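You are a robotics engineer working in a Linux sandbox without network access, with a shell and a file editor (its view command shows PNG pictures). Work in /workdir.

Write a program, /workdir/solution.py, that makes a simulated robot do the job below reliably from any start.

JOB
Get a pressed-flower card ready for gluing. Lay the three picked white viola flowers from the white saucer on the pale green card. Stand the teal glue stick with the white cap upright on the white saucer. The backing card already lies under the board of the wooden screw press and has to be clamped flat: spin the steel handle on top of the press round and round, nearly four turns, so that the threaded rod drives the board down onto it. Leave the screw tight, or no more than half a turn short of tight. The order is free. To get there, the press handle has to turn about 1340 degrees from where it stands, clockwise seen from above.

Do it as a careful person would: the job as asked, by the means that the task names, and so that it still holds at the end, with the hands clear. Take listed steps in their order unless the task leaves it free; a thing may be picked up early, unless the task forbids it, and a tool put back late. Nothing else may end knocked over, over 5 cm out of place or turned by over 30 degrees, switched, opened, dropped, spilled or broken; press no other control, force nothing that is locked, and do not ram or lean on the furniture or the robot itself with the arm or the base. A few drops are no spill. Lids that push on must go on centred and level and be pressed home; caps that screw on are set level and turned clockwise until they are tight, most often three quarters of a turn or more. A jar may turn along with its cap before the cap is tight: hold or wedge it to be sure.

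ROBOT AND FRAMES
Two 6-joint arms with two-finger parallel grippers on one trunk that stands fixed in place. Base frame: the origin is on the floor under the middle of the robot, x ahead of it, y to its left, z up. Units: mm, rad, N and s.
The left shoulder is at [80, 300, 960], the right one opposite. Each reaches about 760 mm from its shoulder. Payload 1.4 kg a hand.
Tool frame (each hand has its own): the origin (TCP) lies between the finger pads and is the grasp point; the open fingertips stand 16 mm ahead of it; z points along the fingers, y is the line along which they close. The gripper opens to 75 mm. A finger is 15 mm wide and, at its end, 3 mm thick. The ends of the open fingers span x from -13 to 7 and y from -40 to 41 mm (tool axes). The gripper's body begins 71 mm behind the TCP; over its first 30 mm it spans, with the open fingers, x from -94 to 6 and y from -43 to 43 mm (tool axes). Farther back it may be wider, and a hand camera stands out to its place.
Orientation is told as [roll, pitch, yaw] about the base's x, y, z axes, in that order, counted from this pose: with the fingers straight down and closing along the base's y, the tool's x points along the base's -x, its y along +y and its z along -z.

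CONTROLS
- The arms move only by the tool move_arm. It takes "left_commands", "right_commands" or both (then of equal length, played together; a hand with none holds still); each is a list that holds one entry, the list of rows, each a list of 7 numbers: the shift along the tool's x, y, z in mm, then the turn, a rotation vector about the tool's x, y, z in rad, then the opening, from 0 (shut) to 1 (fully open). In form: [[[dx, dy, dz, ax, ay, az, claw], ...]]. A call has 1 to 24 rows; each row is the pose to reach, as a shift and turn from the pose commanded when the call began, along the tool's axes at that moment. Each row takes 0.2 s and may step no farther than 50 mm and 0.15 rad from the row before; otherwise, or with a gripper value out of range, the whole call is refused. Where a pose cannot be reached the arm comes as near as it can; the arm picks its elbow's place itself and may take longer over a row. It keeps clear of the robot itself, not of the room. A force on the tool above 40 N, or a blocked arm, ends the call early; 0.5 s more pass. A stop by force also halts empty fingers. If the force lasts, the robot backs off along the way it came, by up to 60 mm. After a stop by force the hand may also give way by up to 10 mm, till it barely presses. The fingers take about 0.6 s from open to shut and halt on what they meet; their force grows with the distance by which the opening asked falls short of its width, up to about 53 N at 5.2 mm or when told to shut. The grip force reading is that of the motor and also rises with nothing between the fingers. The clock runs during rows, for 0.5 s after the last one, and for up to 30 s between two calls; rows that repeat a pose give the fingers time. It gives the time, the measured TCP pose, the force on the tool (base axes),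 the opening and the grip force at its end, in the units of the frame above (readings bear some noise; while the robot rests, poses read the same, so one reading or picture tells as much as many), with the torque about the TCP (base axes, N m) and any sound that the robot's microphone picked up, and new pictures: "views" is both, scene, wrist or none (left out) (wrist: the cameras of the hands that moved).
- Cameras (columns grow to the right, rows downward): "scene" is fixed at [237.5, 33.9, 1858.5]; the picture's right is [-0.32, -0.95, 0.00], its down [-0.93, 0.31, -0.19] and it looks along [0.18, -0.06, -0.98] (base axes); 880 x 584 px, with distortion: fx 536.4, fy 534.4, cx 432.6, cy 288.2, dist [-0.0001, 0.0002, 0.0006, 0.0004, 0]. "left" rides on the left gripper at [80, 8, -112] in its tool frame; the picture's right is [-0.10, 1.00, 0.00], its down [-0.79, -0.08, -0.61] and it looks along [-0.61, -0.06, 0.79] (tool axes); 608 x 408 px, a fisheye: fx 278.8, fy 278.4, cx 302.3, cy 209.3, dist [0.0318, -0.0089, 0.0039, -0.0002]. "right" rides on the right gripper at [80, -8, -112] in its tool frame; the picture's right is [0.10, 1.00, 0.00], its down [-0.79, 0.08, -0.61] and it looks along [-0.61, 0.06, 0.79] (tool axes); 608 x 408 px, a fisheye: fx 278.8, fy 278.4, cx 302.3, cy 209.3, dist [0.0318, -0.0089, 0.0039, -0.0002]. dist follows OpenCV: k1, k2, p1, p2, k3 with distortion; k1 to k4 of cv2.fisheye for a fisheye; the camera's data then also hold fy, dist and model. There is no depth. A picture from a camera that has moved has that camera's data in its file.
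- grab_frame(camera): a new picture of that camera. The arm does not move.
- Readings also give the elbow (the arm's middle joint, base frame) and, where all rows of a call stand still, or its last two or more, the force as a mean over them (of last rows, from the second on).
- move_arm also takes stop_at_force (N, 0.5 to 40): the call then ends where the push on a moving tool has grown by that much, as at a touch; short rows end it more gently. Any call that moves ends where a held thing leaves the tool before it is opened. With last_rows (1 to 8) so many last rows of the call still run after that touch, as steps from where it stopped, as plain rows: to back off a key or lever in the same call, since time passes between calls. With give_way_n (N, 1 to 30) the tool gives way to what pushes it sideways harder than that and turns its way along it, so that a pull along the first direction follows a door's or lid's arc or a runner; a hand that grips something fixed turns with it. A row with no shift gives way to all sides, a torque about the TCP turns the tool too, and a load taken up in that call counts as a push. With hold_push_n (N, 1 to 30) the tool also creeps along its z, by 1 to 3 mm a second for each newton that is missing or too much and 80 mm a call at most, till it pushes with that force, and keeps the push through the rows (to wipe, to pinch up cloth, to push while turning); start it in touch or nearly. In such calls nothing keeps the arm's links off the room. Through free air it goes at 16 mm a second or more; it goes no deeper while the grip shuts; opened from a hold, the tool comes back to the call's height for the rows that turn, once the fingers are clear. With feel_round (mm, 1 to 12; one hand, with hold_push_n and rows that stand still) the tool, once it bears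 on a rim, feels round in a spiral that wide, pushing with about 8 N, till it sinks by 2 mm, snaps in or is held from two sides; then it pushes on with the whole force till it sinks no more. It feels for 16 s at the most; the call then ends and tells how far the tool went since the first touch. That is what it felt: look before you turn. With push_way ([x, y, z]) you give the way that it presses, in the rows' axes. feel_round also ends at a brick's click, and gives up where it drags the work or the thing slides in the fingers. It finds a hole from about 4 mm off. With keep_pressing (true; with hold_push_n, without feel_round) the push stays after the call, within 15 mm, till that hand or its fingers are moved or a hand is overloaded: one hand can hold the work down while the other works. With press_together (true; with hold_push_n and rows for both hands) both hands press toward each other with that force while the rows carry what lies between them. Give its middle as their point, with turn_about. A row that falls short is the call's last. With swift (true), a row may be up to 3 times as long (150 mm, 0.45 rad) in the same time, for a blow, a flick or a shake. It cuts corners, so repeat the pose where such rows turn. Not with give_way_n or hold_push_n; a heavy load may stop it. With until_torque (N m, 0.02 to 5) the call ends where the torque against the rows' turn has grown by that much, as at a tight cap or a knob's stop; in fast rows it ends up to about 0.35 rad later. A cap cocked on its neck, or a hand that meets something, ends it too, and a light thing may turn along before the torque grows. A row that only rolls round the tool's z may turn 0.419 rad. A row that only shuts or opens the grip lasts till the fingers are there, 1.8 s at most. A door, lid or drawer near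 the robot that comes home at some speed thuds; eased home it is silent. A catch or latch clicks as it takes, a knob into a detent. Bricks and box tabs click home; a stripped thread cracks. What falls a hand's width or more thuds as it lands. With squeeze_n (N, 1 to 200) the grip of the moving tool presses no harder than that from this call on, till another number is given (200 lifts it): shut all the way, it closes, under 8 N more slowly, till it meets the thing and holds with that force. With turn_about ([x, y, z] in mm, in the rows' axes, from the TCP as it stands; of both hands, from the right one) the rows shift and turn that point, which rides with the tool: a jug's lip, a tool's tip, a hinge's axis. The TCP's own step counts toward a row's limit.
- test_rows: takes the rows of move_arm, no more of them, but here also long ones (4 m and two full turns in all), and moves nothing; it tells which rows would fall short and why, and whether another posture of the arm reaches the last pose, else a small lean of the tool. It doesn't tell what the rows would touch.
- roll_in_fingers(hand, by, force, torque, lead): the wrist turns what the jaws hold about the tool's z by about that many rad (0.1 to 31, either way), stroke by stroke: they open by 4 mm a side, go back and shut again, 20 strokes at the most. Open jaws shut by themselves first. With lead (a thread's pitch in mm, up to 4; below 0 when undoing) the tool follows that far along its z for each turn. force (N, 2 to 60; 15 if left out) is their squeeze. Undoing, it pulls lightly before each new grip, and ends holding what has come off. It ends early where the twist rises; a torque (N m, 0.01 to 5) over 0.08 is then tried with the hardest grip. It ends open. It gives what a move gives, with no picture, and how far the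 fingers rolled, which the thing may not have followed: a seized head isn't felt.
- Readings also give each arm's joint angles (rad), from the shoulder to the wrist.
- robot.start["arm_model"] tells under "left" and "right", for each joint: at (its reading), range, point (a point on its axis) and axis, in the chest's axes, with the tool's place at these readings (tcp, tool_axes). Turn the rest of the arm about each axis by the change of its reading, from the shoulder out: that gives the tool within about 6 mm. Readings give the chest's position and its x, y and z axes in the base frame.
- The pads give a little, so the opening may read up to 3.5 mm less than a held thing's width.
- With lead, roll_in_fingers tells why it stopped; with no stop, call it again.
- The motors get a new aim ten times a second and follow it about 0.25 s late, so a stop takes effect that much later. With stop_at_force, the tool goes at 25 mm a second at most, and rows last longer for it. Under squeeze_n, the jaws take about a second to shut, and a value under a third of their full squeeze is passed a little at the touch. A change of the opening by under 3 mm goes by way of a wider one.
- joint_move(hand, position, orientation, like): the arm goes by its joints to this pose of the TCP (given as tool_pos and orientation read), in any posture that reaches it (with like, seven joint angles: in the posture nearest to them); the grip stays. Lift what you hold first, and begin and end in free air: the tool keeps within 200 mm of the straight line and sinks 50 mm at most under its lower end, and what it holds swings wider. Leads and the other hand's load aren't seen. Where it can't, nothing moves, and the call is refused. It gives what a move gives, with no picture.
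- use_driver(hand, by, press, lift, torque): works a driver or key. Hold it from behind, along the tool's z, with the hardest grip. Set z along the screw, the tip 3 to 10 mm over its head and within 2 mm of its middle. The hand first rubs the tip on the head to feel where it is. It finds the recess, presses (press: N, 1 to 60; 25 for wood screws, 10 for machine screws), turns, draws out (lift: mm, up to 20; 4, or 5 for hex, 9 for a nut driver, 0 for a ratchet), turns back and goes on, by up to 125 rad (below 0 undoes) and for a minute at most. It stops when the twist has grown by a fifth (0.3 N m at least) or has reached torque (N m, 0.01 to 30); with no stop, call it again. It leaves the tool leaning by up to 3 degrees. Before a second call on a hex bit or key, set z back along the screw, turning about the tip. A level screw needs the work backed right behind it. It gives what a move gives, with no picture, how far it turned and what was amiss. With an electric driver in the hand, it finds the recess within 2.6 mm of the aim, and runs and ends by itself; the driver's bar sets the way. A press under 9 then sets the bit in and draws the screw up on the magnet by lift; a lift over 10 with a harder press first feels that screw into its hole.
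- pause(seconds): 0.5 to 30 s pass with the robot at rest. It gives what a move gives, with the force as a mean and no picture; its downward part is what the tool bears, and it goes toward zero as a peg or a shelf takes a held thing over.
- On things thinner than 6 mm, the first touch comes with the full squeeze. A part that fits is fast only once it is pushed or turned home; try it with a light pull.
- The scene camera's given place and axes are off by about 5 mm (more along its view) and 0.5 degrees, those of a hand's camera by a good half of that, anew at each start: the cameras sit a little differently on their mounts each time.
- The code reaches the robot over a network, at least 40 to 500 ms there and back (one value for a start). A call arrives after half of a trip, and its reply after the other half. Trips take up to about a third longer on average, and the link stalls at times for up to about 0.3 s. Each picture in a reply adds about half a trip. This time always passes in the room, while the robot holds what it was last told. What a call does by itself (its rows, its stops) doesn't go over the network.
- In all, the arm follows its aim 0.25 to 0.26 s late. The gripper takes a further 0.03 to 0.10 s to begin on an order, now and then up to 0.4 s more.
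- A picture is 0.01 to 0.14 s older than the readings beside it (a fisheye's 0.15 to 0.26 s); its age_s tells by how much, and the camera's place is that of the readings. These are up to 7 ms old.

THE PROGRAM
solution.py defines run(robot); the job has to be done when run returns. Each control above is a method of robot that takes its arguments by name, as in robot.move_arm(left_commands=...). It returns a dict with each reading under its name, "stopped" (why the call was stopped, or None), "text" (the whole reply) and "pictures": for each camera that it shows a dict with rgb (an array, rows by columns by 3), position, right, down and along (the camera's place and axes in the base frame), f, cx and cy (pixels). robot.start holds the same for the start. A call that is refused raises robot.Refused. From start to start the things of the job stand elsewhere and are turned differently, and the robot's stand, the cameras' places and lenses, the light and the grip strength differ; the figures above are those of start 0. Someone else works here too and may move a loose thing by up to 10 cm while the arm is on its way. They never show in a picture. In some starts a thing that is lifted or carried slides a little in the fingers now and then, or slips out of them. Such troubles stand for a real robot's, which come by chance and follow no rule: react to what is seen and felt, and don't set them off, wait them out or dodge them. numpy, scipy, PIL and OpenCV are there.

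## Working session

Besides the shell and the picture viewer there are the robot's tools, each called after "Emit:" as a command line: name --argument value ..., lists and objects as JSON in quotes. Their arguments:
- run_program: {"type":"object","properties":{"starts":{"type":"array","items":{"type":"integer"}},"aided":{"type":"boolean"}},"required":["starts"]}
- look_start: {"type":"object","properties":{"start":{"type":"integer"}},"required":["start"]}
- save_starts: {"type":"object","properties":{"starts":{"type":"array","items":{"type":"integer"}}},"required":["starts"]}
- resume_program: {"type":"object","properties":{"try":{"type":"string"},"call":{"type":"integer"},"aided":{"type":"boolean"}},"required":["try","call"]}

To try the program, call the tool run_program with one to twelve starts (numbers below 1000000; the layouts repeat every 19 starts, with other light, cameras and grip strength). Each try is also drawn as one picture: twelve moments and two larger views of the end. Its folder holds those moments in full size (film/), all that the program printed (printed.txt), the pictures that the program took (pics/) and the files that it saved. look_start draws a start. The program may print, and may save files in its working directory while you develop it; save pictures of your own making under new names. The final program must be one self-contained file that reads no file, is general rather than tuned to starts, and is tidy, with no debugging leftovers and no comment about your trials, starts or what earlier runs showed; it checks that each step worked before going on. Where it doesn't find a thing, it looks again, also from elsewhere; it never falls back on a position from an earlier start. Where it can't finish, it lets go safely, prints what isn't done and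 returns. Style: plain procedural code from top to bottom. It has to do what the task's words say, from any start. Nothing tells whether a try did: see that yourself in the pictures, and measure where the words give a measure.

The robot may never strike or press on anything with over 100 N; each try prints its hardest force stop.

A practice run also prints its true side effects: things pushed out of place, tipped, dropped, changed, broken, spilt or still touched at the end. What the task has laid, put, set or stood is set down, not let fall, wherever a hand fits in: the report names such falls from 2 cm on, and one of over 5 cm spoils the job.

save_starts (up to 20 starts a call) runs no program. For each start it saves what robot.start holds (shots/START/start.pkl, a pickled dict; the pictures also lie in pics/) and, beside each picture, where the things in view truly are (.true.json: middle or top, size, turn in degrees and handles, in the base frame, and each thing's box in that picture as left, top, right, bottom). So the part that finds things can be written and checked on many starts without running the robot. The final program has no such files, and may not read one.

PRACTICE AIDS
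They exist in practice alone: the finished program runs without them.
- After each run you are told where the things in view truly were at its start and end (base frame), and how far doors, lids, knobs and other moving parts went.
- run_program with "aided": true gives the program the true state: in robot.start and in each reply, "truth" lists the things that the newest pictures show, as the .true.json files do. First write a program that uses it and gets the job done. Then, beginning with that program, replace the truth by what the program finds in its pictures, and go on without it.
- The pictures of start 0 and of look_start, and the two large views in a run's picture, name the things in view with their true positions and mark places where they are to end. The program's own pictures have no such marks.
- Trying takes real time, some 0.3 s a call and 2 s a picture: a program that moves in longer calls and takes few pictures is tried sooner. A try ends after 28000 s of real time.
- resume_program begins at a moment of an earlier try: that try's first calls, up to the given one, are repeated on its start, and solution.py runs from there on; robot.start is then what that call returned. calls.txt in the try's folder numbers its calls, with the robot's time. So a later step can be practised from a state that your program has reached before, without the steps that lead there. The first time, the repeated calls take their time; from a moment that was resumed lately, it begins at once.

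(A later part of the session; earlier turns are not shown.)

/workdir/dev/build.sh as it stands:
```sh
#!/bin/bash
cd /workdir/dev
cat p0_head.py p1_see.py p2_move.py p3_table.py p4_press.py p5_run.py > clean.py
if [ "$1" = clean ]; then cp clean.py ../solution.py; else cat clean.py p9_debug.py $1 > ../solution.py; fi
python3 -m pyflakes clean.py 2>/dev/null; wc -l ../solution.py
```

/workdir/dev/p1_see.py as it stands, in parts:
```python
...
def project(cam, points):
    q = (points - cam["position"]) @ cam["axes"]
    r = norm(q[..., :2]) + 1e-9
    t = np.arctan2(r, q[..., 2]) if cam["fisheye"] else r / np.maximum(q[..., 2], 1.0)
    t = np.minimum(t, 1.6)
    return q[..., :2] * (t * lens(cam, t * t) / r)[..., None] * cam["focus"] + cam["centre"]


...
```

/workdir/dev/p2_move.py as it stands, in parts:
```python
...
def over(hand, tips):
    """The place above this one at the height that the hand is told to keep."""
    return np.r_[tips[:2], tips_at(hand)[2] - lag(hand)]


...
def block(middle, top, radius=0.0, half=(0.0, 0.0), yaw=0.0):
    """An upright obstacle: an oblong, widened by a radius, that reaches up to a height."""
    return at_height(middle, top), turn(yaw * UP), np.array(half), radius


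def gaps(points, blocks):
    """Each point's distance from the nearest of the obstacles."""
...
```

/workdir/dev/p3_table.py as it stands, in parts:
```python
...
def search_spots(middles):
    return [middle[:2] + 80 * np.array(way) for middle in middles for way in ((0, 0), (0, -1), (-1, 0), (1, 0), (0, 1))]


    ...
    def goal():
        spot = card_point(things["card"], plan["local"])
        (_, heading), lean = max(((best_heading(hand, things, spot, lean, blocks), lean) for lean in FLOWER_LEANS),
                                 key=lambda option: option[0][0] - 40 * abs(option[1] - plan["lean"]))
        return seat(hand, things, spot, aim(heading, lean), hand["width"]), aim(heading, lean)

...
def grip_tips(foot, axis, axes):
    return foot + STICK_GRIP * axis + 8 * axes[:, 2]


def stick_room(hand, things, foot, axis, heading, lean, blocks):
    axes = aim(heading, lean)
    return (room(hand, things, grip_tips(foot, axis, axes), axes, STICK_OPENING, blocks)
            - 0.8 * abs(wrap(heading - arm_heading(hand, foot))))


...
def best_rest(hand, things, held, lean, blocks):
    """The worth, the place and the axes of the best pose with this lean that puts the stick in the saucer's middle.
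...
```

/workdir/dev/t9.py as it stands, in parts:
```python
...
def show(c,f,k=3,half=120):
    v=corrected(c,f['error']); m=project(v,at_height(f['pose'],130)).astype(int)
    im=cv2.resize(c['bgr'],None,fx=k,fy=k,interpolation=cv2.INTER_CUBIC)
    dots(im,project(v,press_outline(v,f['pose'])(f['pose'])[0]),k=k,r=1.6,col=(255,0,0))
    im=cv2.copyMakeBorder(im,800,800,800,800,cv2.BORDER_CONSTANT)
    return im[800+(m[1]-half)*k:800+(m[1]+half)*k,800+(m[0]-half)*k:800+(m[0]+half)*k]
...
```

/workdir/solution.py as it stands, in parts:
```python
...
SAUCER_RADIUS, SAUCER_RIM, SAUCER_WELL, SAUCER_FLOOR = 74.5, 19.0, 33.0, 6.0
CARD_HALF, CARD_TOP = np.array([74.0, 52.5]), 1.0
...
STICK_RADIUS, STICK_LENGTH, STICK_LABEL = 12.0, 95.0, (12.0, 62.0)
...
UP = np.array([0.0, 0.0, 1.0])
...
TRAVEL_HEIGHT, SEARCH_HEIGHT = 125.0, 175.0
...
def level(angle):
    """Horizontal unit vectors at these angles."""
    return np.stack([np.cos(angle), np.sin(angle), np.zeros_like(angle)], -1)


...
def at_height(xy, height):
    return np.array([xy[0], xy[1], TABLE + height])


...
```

```bash
cd /workdir && sed -n 810,1200p solution.py
```

```text
def view_thing(hand, things, name):
    """Observe over the card or the saucer. If it isn't there, seek it from above again."""
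    flowers = view_over(hand, things, things[name])
    if name not in things["seen"]:
        things[name] = survey([hand]).get(name, things[name])
        flowers = view_over(hand, things, things[name])
    return flowers


def search_spots(middles):
    return [middle[:2] + 80 * np.array(way) for middle in middles for way in ((0, 0), (0, -1), (-1, 0), (1, 0), (0, 1))]


def count_flowers(hand, things):
    """Look over the card and the saucer, and farther afield if that doesn't show all three flowers."""
    found = []
    for view in ["card", "saucer"] + search_spots([things["saucer"], things["card"]]):
        if isinstance(view, str):
            flowers = view_thing(hand, things, view)
        elif len(found) < 3:
            flowers = view_over(hand, things, view, SEARCH_HEIGHT)
        else:
            break
        for flower in flowers:
            distance = norm(flower - hand["read"])
            same = [pair for pair in found if norm(pair[0] - flower) < 22]
            if all(distance < pair[1] for pair in same):
                found = [pair for pair in found if norm(pair[0] - flower) >= 22] + [(flower, distance)]
    things["flowers"] = [flower for flower, _ in sorted(found, key=lambda pair: pair[1])[:3]]


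def carry(hand, tips, axes, hang, blocks):
    """Lift what the hand holds and take it over a place, as low as the things on the way allow."""
    start, start_axes = tips_at(hand), effect(hand["error"], np.zeros(3))[1] @ hand["axes"]
    points, enough = hand_points(hand, hand["width"]), 3.0
    for height in hang + np.array([33.0, 43.0, 55.0, 75.0, 100.0, 125.0]):
        way = [between((at_height(start, height), start_axes), (at_height(tips, height), axes), t) for t in np.linspace(0, 1, 12)]
        rooms = [gaps(place + points @ turned.T, blocks).min() for place, turned in way]
        enough = min(enough, rooms[0] - 2, rooms[-1] - 2)
        if min(rooms) > enough:
            break
    if not rise(hand, height, 10) or hand["lost"]:
        return False
    settle(hand)
    return move(hand, [(over(hand, tips), axes)], 16)


def deliver(hand, things, goal, hang, depth, blocks):
    """Set what the hand holds down at the pose that goal() gives. Look whether that has been moved, on arrival and once down."""
    tips, axes = goal()
    for _ in range(4):
        arrived = carry(hand, tips, axes, hang, blocks)
        if hand["lost"] or hand["width"] < 12:
            return
        observe(hand, things)
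        if arrived and norm(goal()[0] - tips) < 15:
            tips = goal()[0]
            sink(hand, tips, axes, depth)
            observe(hand, things)
            if hand["lost"] or norm(goal()[0] - tips) < 15:
                return
        tips, axes = goal()
    here = tips_at(hand)
    sink(hand, at_height(here, surface(things, here) + hang), axes, depth)


def let_go(hand, width):
    set_claw(hand, width)
    nudge(hand, 25 * UP, 8)
    rise(hand, TRAVEL_HEIGHT)


# ---------------------------------------------------------------- the flowers

def on_card(things, flower):
    local = (flower - at_height(things["card"], 0.0)) @ turn(things["card"][2] * UP)
    return bool(np.all(np.abs(local[:2]) < CARD_HALF - FLOWER_RADIUS - 6))


def seat(hand, things, spot, axes, width):
    """Where the fingertips are when the lower of them just touches down beside this spot."""
    points = at_height(spot, 0.0) + hand_points(hand, width) @ axes.T
    return at_height(spot, np.max(TABLE + surface(things, points) - points[:, 2]))


def best_heading(hand, things, spot, lean, blocks):
    """The worth and the heading of the best pose for fingers on both sides of a flower at this spot."""
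    tips, toward = at_height(spot, surface(things, spot) + 5 * np.sin(lean)), arm_heading(hand, spot)
    return max((room(hand, things, tips, aim(toward + swing, lean), FLOWER_OPENING, blocks) - 0.8 * abs(swing), toward + swing)
               for swing in np.radians(np.arange(-100, 101, 10)))


def plan_flower(hand, things, flower):
    """The best way to take this flower and a free spot to lay it on. One lean serves for both, so that it stays level."""
    blocks, plans = obstacles(things, flower), []
    for lean in FLOWER_LEANS:
        take, heading = best_heading(hand, things, flower, lean, blocks)
        for local in CARD_SPOTS:
            spot = card_point(things["card"], local)
            lay = best_heading(hand, things, spot, lean, blocks)[0]
            cost = np.interp(gaps(spot, blocks), [0, 19, 35], [90, 3, 0]) + np.interp(lean, [0, 0.45, 0.75], [0, 1.5, 6])
            plans.append(dict(worth=min(take, lay) + 0.3 * (take + lay) - cost, ease=take,
                              flower=flower, local=local, axes=aim(heading, lean), lean=lean))
    return max(plans, key=lambda plan: plan["worth"])


def take_flower(hand, things, flower, axes):
    """Grip the flower from the sides, unless the looks on the way down show that it has been moved."""
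    set_claw(hand, FLOWER_OPENING)
    if not travel(hand, at_height(flower, 42.0), axes):
        return False
    near = [seen for seen in observe(hand, things) if norm(seen[:2] - flower[:2]) < 15]
    if not near or not sink(hand, seat(hand, things, near[0], axes, FLOWER_OPENING), axes, 12):
        return False
    if 10 < min((norm(seen[:2] - tips_at(hand)[:2]) for seen in observe(hand, things)), default=0.0) < 38:
        return False
    return grip(hand, 4, 18, 37)


def lay_flower(hand, things, plan):
    blocks = obstacles(things, plan["flower"])

    def goal():
        spot = card_point(things["card"], plan["local"])
        (_, heading), lean = max(((best_heading(hand, things, spot, lean, blocks), lean) for lean in FLOWER_LEANS),
                                 key=lambda option: option[0][0] - 40 * abs(option[1] - plan["lean"]))
        return seat(hand, things, spot, aim(heading, lean), hand["width"]), aim(heading, lean)

    deliver(hand, things, goal, 0.0, -1.5, blocks)


def lay_flowers(hand, things):
    """Move flowers till all three are seen on the card."""
    for attempt in range(10):
        count_flowers(hand, things)
        loose = [flower for flower in things["flowers"] if not on_card(things, flower)]
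        if not loose or attempt == 9:
            break
        plan = max((plan_flower(hand, things, flower) for flower in loose), key=lambda plan: plan["ease"])
        if plan["ease"] < NO_ROOM:
            break
        if take_flower(hand, things, plan["flower"], plan["axes"]):
            lay_flower(hand, things, plan)
        else:
            hand["shunned"].append((plan["flower"], plan["axes"], 6.0))
        let_go(hand, FLOWER_OPENING - 4)


# ---------------------------------------------------------------- the glue stick

def locate_stick(hand, things):
    """Look for the stick where it was last seen, then round about, and end with a close look at it."""
    last = things["stick"]["foot"] if things["stick"] else things["saucer"]
    views = [(last, TRAVEL_HEIGHT)] + [(spot, SEARCH_HEIGHT) for spot in search_spots([last, things["saucer"], things["card"]])]
    for spot, height in views:
        view_over(hand, things, spot, height)
        if "stick" in things["seen"] and norm(things["stick"]["foot"][:2] - hand["read"][:2]) > 70:
            view_over(hand, things, things["stick"]["foot"])
        if "stick" in things["seen"]:
            return True
    return False


def stick_stands(things):
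    stick = things["stick"]
    return stick["axis"][2] > 0.9 and norm(stick["foot"][:2] - things["saucer"]) < SAUCER_WELL - STICK_RADIUS


def grip_tips(foot, axis, axes):
    return foot + STICK_GRIP * axis + 8 * axes[:, 2]


def stick_room(hand, things, foot, axis, heading, lean, blocks):
    axes = aim(heading, lean)
    return (room(hand, things, grip_tips(foot, axis, axes), axes, STICK_OPENING, blocks)
            - 0.8 * abs(wrap(heading - arm_heading(hand, foot))))


def crosswise(hand, things, axis):
    """Whether a lying stick with this axis points across the arm, with its cap toward the robot's middle."""
    return axis @ level(arm_heading(hand, things["saucer"]) - hand["side"] * np.pi / 2) > 0.9


def best_rest(hand, things, held, lean, blocks):
    """The worth, the place and the axes of the best pose with this lean that puts the stick in the saucer's middle.

    held is the stick's axis in the tool's axes. The stick is to stand or to lie crosswise.
    Leaning far, the hand keeps to the side of the robot's middle.
    """
    options = []
    for swing in STICK_SWINGS:
        heading = arm_heading(hand, things["saucer"]) + swing
        axes = aim(heading, lean)
        axis = axes @ held
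        foot = at_height(things["saucer"], SAUCER_FLOOR) + (1 - axis[2]) * ((STICK_RADIUS + 4) * UP - STICK_LENGTH / 2 * axis)
        if (axis[2] > 0.9 or crosswise(hand, things, axis)) and (lean < 0.8 or swing * hand["side"] >= 0):
            options.append((stick_room(hand, things, foot, axis, heading, lean, blocks), grip_tips(foot, axis, axes), axes))
    return max(options, key=lambda option: option[0])


def plan_stick(hand, things):
    """The best way to take the stick and put it down.

    One that has fallen over is first laid crosswise in the saucer. From there the wrist can tip it upright.
    """
    stick = things["stick"]
    foot, axis, blocks = stick["foot"], stick["axis"], obstacles(things, stick)
    if axis[2] > 0.9:
        ways = [(heading, lean, lean) for heading in arm_heading(hand, foot) + STICK_SWINGS for lean in (0.15, 0.3, 0.45)]
    elif crosswise(hand, things, axis) and norm((foot + STICK_LENGTH / 2 * axis)[:2] - things["saucer"]) < 18:
        ways = [(bearing(axis), lean, lean + np.arccos(axis[2])) for lean in (-0.5, -0.6)]
    else:
        ways = [(bearing(axis) + half, lean, lean) for half in (0, np.pi) for lean in (0.0, 0.15, 0.3, 0.45, 0.6)]
    plans = []
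    for heading, lean, end_lean in ways:
        held = axis @ aim(heading, lean)
        take, rest = stick_room(hand, things, foot, axis, heading, lean, blocks), best_rest(hand, things, held, end_lean, blocks)[0]
        plans.append(dict(worth=min(take, rest) + 0.1 * (take + rest) - abs(lean), ease=min(take, rest),
                          tips=foot + STICK_GRIP * axis, axes=aim(heading, lean), held=held, lean=end_lean))
    return max(plans, key=lambda plan: plan["worth"])


def stick_moved(things, before, limit):
    stick = things["stick"]
    return norm(stick["foot"] - before["foot"]) > limit or stick["axis"] @ before["axis"] < 0.95


def take_stick(hand, things, axes):
    """Grip the stick's body, unless the looks on the way down show that it has been moved."""
    stick = things["stick"]
    set_claw(hand, STICK_OPENING)
    if not travel(hand, grip_tips(stick["foot"], stick["axis"], axes) + (45 + 35 * stick["axis"][2]) * UP, axes):
        return False
    observe(hand, things)
    if "stick" not in things["seen"] or stick_moved(things, stick, 35):
        return False
    stick = things["stick"]
    tips = grip_tips(stick["foot"], stick["axis"], axes)
    if not sink(hand, tips, axes, -1.0) or tips_at(hand)[2] > tips[2] + 7:
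        return False
    observe(hand, things)
    if stick_moved(things, stick, 12):
        return False
    return grip(hand, 15, 17, 30)


def set_stick(hand, things, plan):
    blocks = obstacles(things, things["stick"])
    _, tips, axes = best_rest(hand, things, plan["held"], plan["lean"], blocks)
    deliver(hand, things, lambda: best_rest(hand, things, plan["held"], plan["lean"], blocks)[1:],
            tips[2] - TABLE - SAUCER_FLOOR, 12, blocks)
    here, axis = tips_at(hand), axes @ plan["held"]
    things["stick"] = dict(foot=at_height(here - STICK_GRIP * axis, surface(things, here)), axis=axis)


def stand_stick(hand, things):
    """Move the glue stick till it is seen standing in the middle of the saucer."""
    for attempt in range(8):
        if not locate_stick(hand, things):
            return False
        plan = None if stick_stands(things) or attempt == 7 else plan_stick(hand, things)
        if not plan or plan["ease"] < NO_ROOM:
            break
        if take_stick(hand, things, plan["axes"]):
            set_stick(hand, things, plan)
        else:
            hand["shunned"].append((plan["tips"], plan["axes"], 6.0))
        let_go(hand, STICK_OPENING)
    return stick_stands(things)


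# ---------------------------------------------------------------- the press

def bar_height(turned):
    return BAR_START - THREAD_LEAD * turned / (2 * np.pi)


def leaning(hand, tips, heading, least):
    """The pose at this place and heading that leans no more than the arm's reach asks."""
    leans = np.arange(least, 1.35, 0.01)
    lean = next((lean for lean in leans if arm_margin(hand, tips, aim(heading, lean)) > 14), leans[-1])
    return tips, aim(heading, lean)


def pushing_pose(hand, press, angle, height, back=0.0):
    """The shut fingers on their circle round the screw. The angle runs clockwise from the arm's side."""
    toward = arm_heading(hand, press)
    heading = toward + np.interp(angle, [-1.45, STROKE_END], [0.7, -0.17])
    tips = at_height(press, height) + STROKE_RADIUS * level(toward + np.pi - angle) - back * level(heading)
    return leaning(hand, tips, heading, 0.8)


def stroke_angle(hand, press, direction):
    return wrap(arm_heading(hand, press) + np.pi / 2 - direction) + np.pi / 2


def watch_handle(hand, press, turned):
    """Look at the press between the open fingers. Gives its pose and the knob's bearing, or None."""
    for distance, height, swing in ((190, 310, 0.0), (240, 330, 0.25), (150, 335, -0.1), (260, 290, 0.0)):
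        heading = arm_heading(hand, press) + swing
        settle(hand)
        move(hand, [leaning(hand, at_height(press, height) - distance * level(heading), heading, 0.62)], 30)
        set_claw(hand, 75)
        cam = look(hand)
        fit = refind_press(cam, press, HAND_DOUBT)
        knob = fit and find_knob(corrected(cam, fit["error"]), fit["pose"], bar_height(turned))
        if knob is not None:
            # The hand may be twisted about the upright, too; the scene camera gave the press's true turn.
            twist = wrap(press[2] - fit["pose"][2])
            middle = hand["read"] + turn(twist * UP) @ (at_height(fit["pose"], 0.0) - hand["read"])
            hand["error"] = fit["error"]
            return np.r_[middle[:2], press[2]], knob + twist
    return None


def stroke(hand, press, knob, turned):
    """Push the nearer end of the bar on by up to half a turn. Tells whether the screw held fast."""
    start = (stroke_angle(hand, press, knob) + 1.0) % np.pi - 1.0
    angles = np.linspace(start - STROKE_RUN_UP, STROKE_END, int((STROKE_END - start + STROKE_RUN_UP) / 0.17) + 2)
    totals = turned + np.maximum(angles - start, 0)
    heights = np.maximum(bar_height(totals) - 20, (bar_height(totals) + PRESS_BOXES[1, 1, 2] + 10) / 2)
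    way = [pushing_pose(hand, press, angle, height) for angle, height in zip(angles, heights)]
    # Toward the end of the thread the hand goes step by step, to feel the screw come tight.
    brisk = max(np.count_nonzero(totals < TURN_ASKED + 0.2), 1)
    set_claw(hand, 0)
    going = (move(hand, [pushing_pose(hand, press, angles[0], heights[0] + rise, 70.0) for rise in (75.0, 0.0)], 30)
             and move(hand, way[:brisk], 15))
    for first in range(brisk, len(way), 2):
        if going:
            before, part = tips_at(hand), way[first:first + 2]
            asked = part[-1][0] - way[first - 1][0]
            going = move(hand, part, 6) and (len(part) < 2 or (tips_at(hand) - before) @ asked > 0.35 * asked @ asked)
    angle = np.clip(stroke_angle(hand, press, bearing(tips_at(hand)[:2] - press[:2])), angles[0], STROKE_END)
    height = np.interp(angle, angles, heights)
    move(hand, [pushing_pose(hand, press, angle - 0.15, height + 5), pushing_pose(hand, press, angle - 0.3, height + 85, 40.0)], 25)
    return not going


def tighten_press(hand, press):
    """Turn the handle, counting the turn by its knob, till the screw is tight. Gives the turn made."""
    turned, idle = 0.0, 0
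    seen = watch_handle(hand, press, turned)
    while seen and idle < 3 and turned < TURN_ASKED + np.pi:
        press, knob = seen
        held = stroke(hand, press, knob, turned)
        seen = watch_handle(hand, press, min(turned + np.pi, TURN_ASKED + 1.0))
        gain = wrap(knob - seen[1] - np.pi / 2) + np.pi / 2 if seen else 0.0
        turned += gain
        idle += gain < 0.2
        if held and turned > TURN_ASKED - 0.3:
            break
    return turned


# ---------------------------------------------------------------- the job

def arrange_table(hand, things):
    """Lay the flowers, stand the stick and look it all over. Gives the flowers on the card and whether the stick stands."""
    things.update(stick=None, flowers=[], seen=set())
    view_thing(hand, things, "saucer")
    for _ in range(2):
        lay_flowers(hand, things)
        vacant = all(norm(flower[:2] - things["saucer"]) > SAUCER_WELL for flower in things["flowers"])
        stands = vacant and stand_stick(hand, things)
        count_flowers(hand, things)
        laid = sum(on_card(things, flower) for flower in things["flowers"])
        stands = stands and stick_stands(things)
        if laid == 3 and stands:
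            break
    return laid, stands


def run(robot):
    left, right = hand_of(robot, "left"), hand_of(robot, "right")
    things = survey([left, right])
    missing = [name for name in ("saucer", "card", "press") if name not in things]
    if missing:
        print("Not found:", ", ".join(missing))

    turned = 0.0 if "press" in missing else tighten_press(right, things["press"])
    park(right)
    laid, stands = (0, False) if missing else arrange_table(left, things)
    park(left)

    print(f"The press handle has been turned by {np.degrees(turned):.0f} degrees.")
    if turned < TURN_ASKED - 1.0:
        print("Not done: the press is not screwed down.")
    if laid < 3:
        print(f"Not done: only {laid} of the three flowers are seen on the card.")
    if not stands:
        print("Not done: the glue stick is not seen standing on the saucer.")
```

```bash
cd /workdir/dev && cp ../solution.py /tmp/before.py && for f in p0_head p1_see p2_move p3_table p4_press p5_run; do awk -v f=$f 'length>120{print f":"NR":"length": "$0}' $f.py; done
```

```text
p1_see:191:123:     fit = fit_outline(cam, "green", card_outline, best[1], (14, 7, 3, 2.5) if cam["fisheye"] else (5, 3, 2.5), 0.03, doubt)
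p1_see:208:127:                 found.append([point, np.eye(3)[axis], (2 * side1 - 1) * np.eye(3)[first], (2 * side2 - 1) * np.eye(3)[second]])
p1_see:254:125:     brown = cv2.morphologyEx(((cam["warm"] > 0.3) & (cam["white"] < -0.8)).astype(np.uint8), cv2.MORPH_OPEN, np.ones((3, 3)))
p1_see:320:122:                 or np.percentile(sample(cam["warm"], petals), 60) > 0.07 or np.median(sample(cam["red"], petals)) < -0.8):
p1_see:338:124:     model = cv2.fillPoly(np.zeros(teal.shape, np.uint8), [(project(cam, edge) * 16).astype(np.int32)], 1, cv2.LINE_8, 4) > 0
p1_see:377:127:         x = max((np.r_[spot[:2], yaw] for yaw in np.arange(12) * np.pi / 12), key=lambda x: label_match(cam, patch, *lying(x)))
p1_see:400:123:     """How far the hand's camera sits off its stated place, in the tool's axes, from the open fingertips in its picture."""
p1_see:402:122:     _, numbers = cv2.connectedComponents(cv2.morphologyEx(cam["black"].astype(np.uint8), cv2.MORPH_OPEN, np.ones((2, 2))))
p2_move:195:131:     camera = [np.array([80, 8 * hand["side"], -114]) + 14 * np.array([x, y, z]) for x in (-1, 1) for y in (-1, 1) for z in (-1, 1)]
p3_table:8:128:     return np.where(out < SAUCER_RADIUS, np.interp(out, [SAUCER_WELL, SAUCER_RADIUS], [SAUCER_FLOOR, SAUCER_RIM]), CARD_TOP / 2)
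p3_table:14:122:     found = [block(press, 25, 8, PRESS_BOXES[0, 1, :2], press[2]), block(press, 195, 14, PRESS_BOXES[1, 1, :2], press[2]),
p3_table:16:129:     found += [block(flower, surface(things, flower) + 6, FLOWER_RADIUS) for flower in things["flowers"] if flower is not without]
p3_table:65:121:             seen["card"] = np.r_[fit["pose"][:2], things["card"][2] + wrap(2 * (fit["pose"][2] - things["card"][2])) / 2]
p3_table:134:130:         way = [between((at_height(start, height), start_axes), (at_height(tips, height), axes), t) for t in np.linspace(0, 1, 12)]
p3_table:146:129:     """Set what the hand holds down at the pose that goal() gives. Look whether that has been moved, on arrival and once down."""
p3_table:186:127:     return max((room(hand, things, tips, aim(toward + swing, lean), FLOWER_OPENING, blocks) - 0.8 * abs(swing), toward + swing)
p3_table:191:122:     """The best way to take this flower and a free spot to lay it on. One lean serves for both, so that it stays level."""
p3_table:198:121:             cost = np.interp(gaps(spot, blocks), [0, 19, 35], [90, 3, 0]) + np.interp(lean, [0, 0.45, 0.75], [0, 1.5, 6])
p3_table:251:128:     views = [(last, TRAVEL_HEIGHT)] + [(spot, SEARCH_HEIGHT) for spot in search_spots([last, things["saucer"], things["card"]])]
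p3_table:292:126:         foot = at_height(things["saucer"], SAUCER_FLOOR) + (1 - axis[2]) * ((STICK_RADIUS + 4) * UP - STICK_LENGTH / 2 * axis)
p3_table:294:124:             options.append((stick_room(hand, things, foot, axis, heading, lean, blocks), grip_tips(foot, axis, axes), axes))
p3_table:306:122:         ways = [(heading, lean, lean) for heading in arm_heading(hand, foot) + STICK_SWINGS for lean in (0.15, 0.3, 0.45)]
p3_table:314:132:         take, rest = stick_room(hand, things, foot, axis, heading, lean, blocks), best_rest(hand, things, held, end_lean, blocks)[0]
p4_press:66:132:     move(hand, [pushing_pose(hand, press, angle - 0.15, height + 5), pushing_pose(hand, press, angle - 0.3, height + 85, 40.0)], 25)
p5_run:6:124:     """Lay the flowers, stand the stick and look it all over. Gives the flowers on the card and whether the stick stands."""
```

```bash
cd /workdir/dev && mkdir -p old/v16 && cp p?_*.py old/v16/ && cat > /tmp/wrap.py <<'EOF'
import re
def sub(f, pairs):
    s = open(f).read()
    for a, b in pairs:
        assert s.count(a) == 1, (f, a, s.count(a))
        s = s.replace(a, b)
    open(f, "w").write(s)

sub("p1_see.py", [
 ('''card_outline, best[1], (14, 7, 3, 2.5) if''', '''card_outline, best[1],
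                      (14, 7, 3, 2.5) if'''),
 ('''found.append([point, np.eye(3)[axis], (2 * side1''', '''found.append([point, np.eye(3)[axis],
                              (2 * side1'''),
 ('''(cam["white"] < -0.8)).astype(np.uint8), cv2.MORPH_OPEN''', '''(cam["white"] < -0.8)).astype(np.uint8),
                             cv2.MORPH_OPEN'''),
 ('''60) > 0.07 or np.median''', '''60) > 0.07
                or np.median'''),
 ('''[(project(cam, edge) * 16).astype(np.int32)], 1, cv2''', '''[(project(cam, edge) * 16).astype(np.int32)],
                         1, cv2'''),
 ('''np.arange(12) * np.pi / 12), key''', '''np.arange(12) * np.pi / 12),
                key'''),
 ('''in the tool's axes, from the open fingertips in its picture."""''', '''in the tool's axes, as the open fingertips show."""'''),
 ('''    _, numbers = cv2.connectedComponents(cv2.morphologyEx(cam["black"].astype(np.uint8), cv2.MORPH_OPEN, np.ones((2, 2))))''',
  '''    _, numbers = cv2.connectedComponents(
        cv2.morphologyEx(cam["black"].astype(np.uint8), cv2.MORPH_OPEN, np.ones((2, 2))))'''),
])
sub("p2_move.py", [
 ('''14 * np.array([x, y, z]) for x in''', '''14 * np.array([x, y, z])
              for x in'''),
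])
sub("p3_table.py", [
 ('''[SAUCER_FLOOR, SAUCER_RIM]), CARD_TOP / 2)''', '''[SAUCER_FLOOR, SAUCER_RIM]),
                    CARD_TOP / 2)'''),
 ('''press[2]), block(press, 195''', '''press[2]),
             block(press, 195'''),
 ('''FLOWER_RADIUS) for flower in things["flowers"] if flower is not without]''', '''FLOWER_RADIUS)
              for flower in things["flowers"] if flower is not without]'''),
 ('''np.r_[fit["pose"][:2], things["card"][2] + wrap''', '''np.r_[fit["pose"][:2],
                                 things["card"][2] + wrap'''),
 ('''axes), t) for t in np.linspace(0, 1, 12)]''', '''axes), t)
               for t in np.linspace(0, 1, 12)]'''),
 ('''"""Set what the hand holds down at the pose that goal() gives. Look whether that has been moved, on arrival and once down."""''',
  '''"""Set what the hand holds down at the pose that goal() gives.

    Look whether that has been moved, on arrival and once down.
    """'''),
 ('''- 0.8 * abs(swing), toward + swing)
''', '''- 0.8 * abs(swing),
                toward + swing)
'''),
 ('''"""The best way to take this flower and a free spot to lay it on. One lean serves for both, so that it stays level."""''',
  '''"""The best way to take this flower and a free spot to lay it on. One lean serves for both, to keep it level."""'''),
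 ('''cost = np.interp(gaps(spot, blocks), [0, 19, 35], [90, 3, 0]) + np.interp(lean, [0, 0.45, 0.75], [0, 1.5, 6])''',
  '''cost = (np.interp(gaps(spot, blocks), [0, 19, 35], [90, 3, 0])
                    + np.interp(lean, [0, 0.45, 0.75], [0, 1.5, 6]))'''),
 ('''[(spot, SEARCH_HEIGHT) for spot in search_spots([last''', '''[(spot, SEARCH_HEIGHT)
                                       for spot in search_spots([last'''),
 ('''foot = at_height(things["saucer"], SAUCER_FLOOR) + (1 - axis[2]) * ((STICK_RADIUS + 4) * UP - STICK_LENGTH / 2 * axis)''',
  '''foot = (at_height(things["saucer"], SAUCER_FLOOR)
                + (1 - axis[2]) * ((STICK_RADIUS + 4) * UP - STICK_LENGTH / 2 * axis))'''),
 ('''lean, blocks), grip_tips(foot, axis, axes), axes))''', '''lean, blocks),
                            grip_tips(foot, axis, axes), axes))'''),
 ('''ways = [(heading, lean, lean) for heading in arm_heading''', '''ways = [(heading, lean, lean)
                for heading in arm_heading'''),
 ('''        take, rest = stick_room(hand, things, foot, axis, heading, lean, blocks), best_rest(hand, things, held, end_lean, blocks)[0]''',
  '''        take = stick_room(hand, things, foot, axis, heading, lean, blocks)
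        rest = best_rest(hand, things, held, end_lean, blocks)[0]'''),
])
sub("p4_press.py", [
 ('''height + 5), pushing_pose''', '''height + 5),
                pushing_pose'''),
])
sub("p5_run.py", [
 ('''and look it all over. Gives the flowers on the card and whether the stick stands."""''', '''and look it all over. Gives the flowers laid and whether the stick stands."""'''),
])
EOF
python3 /tmp/wrap.py && ./build.sh clean && awk 'length>120' ../solution.py; python3 - <<'EOF'
import ast, difflib
a = ast.unparse(ast.parse(open('/tmp/before.py').read())).splitlines()
b = ast.unparse(ast.parse(open('/workdir/solution.py').read())).splitlines()
print("\n".join(l for l in difflib.unified_diff(a, b, lineterm="", n=0)))
EOF
grep -nE "open\(|pickle|imwrite|truth|debug|trace|import os|json" ../solution.py; md5sum ../solution.py
```

```text
1224 ../solution.py
--- 
+++ 
@@ -411 +411 @@
-    """How far the hand's camera sits off its stated place, in the tool's axes, from the open fingertips in its picture."""
+    """How far the hand's camera sits off its stated place, in the tool's axes, as the open fingertips show."""
@@ -725 +725,4 @@
-    """Set what the hand holds down at the pose that goal() gives. Look whether that has been moved, on arrival and once down."""
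+    """Set what the hand holds down at the pose that goal() gives.
+
+    Look whether that has been moved, on arrival and once down.
+    """
@@ -762 +765 @@
-    """The best way to take this flower and a free spot to lay it on. One lean serves for both, so that it stays level."""
+    """The best way to take this flower and a free spot to lay it on. One lean serves for both, to keep it level."""
@@ -869 +872,2 @@
-        take, rest = (stick_room(hand, things, foot, axis, heading, lean, blocks), best_rest(hand, things, held, end_lean, blocks)[0])
+        take = stick_room(hand, things, foot, axis, heading, lean, blocks)
+        rest = best_rest(hand, things, held, end_lean, blocks)[0]
@@ -989 +993 @@
-    """Lay the flowers, stand the stick and look it all over. Gives the flowers on the card and whether the stick stands."""
+    """Lay the flowers, stand the stick and look it all over. Gives the flowers laid and whether the stick stands."""
98a1551a4271fce8c6df0e04cb4f54be  ../solution.py
```

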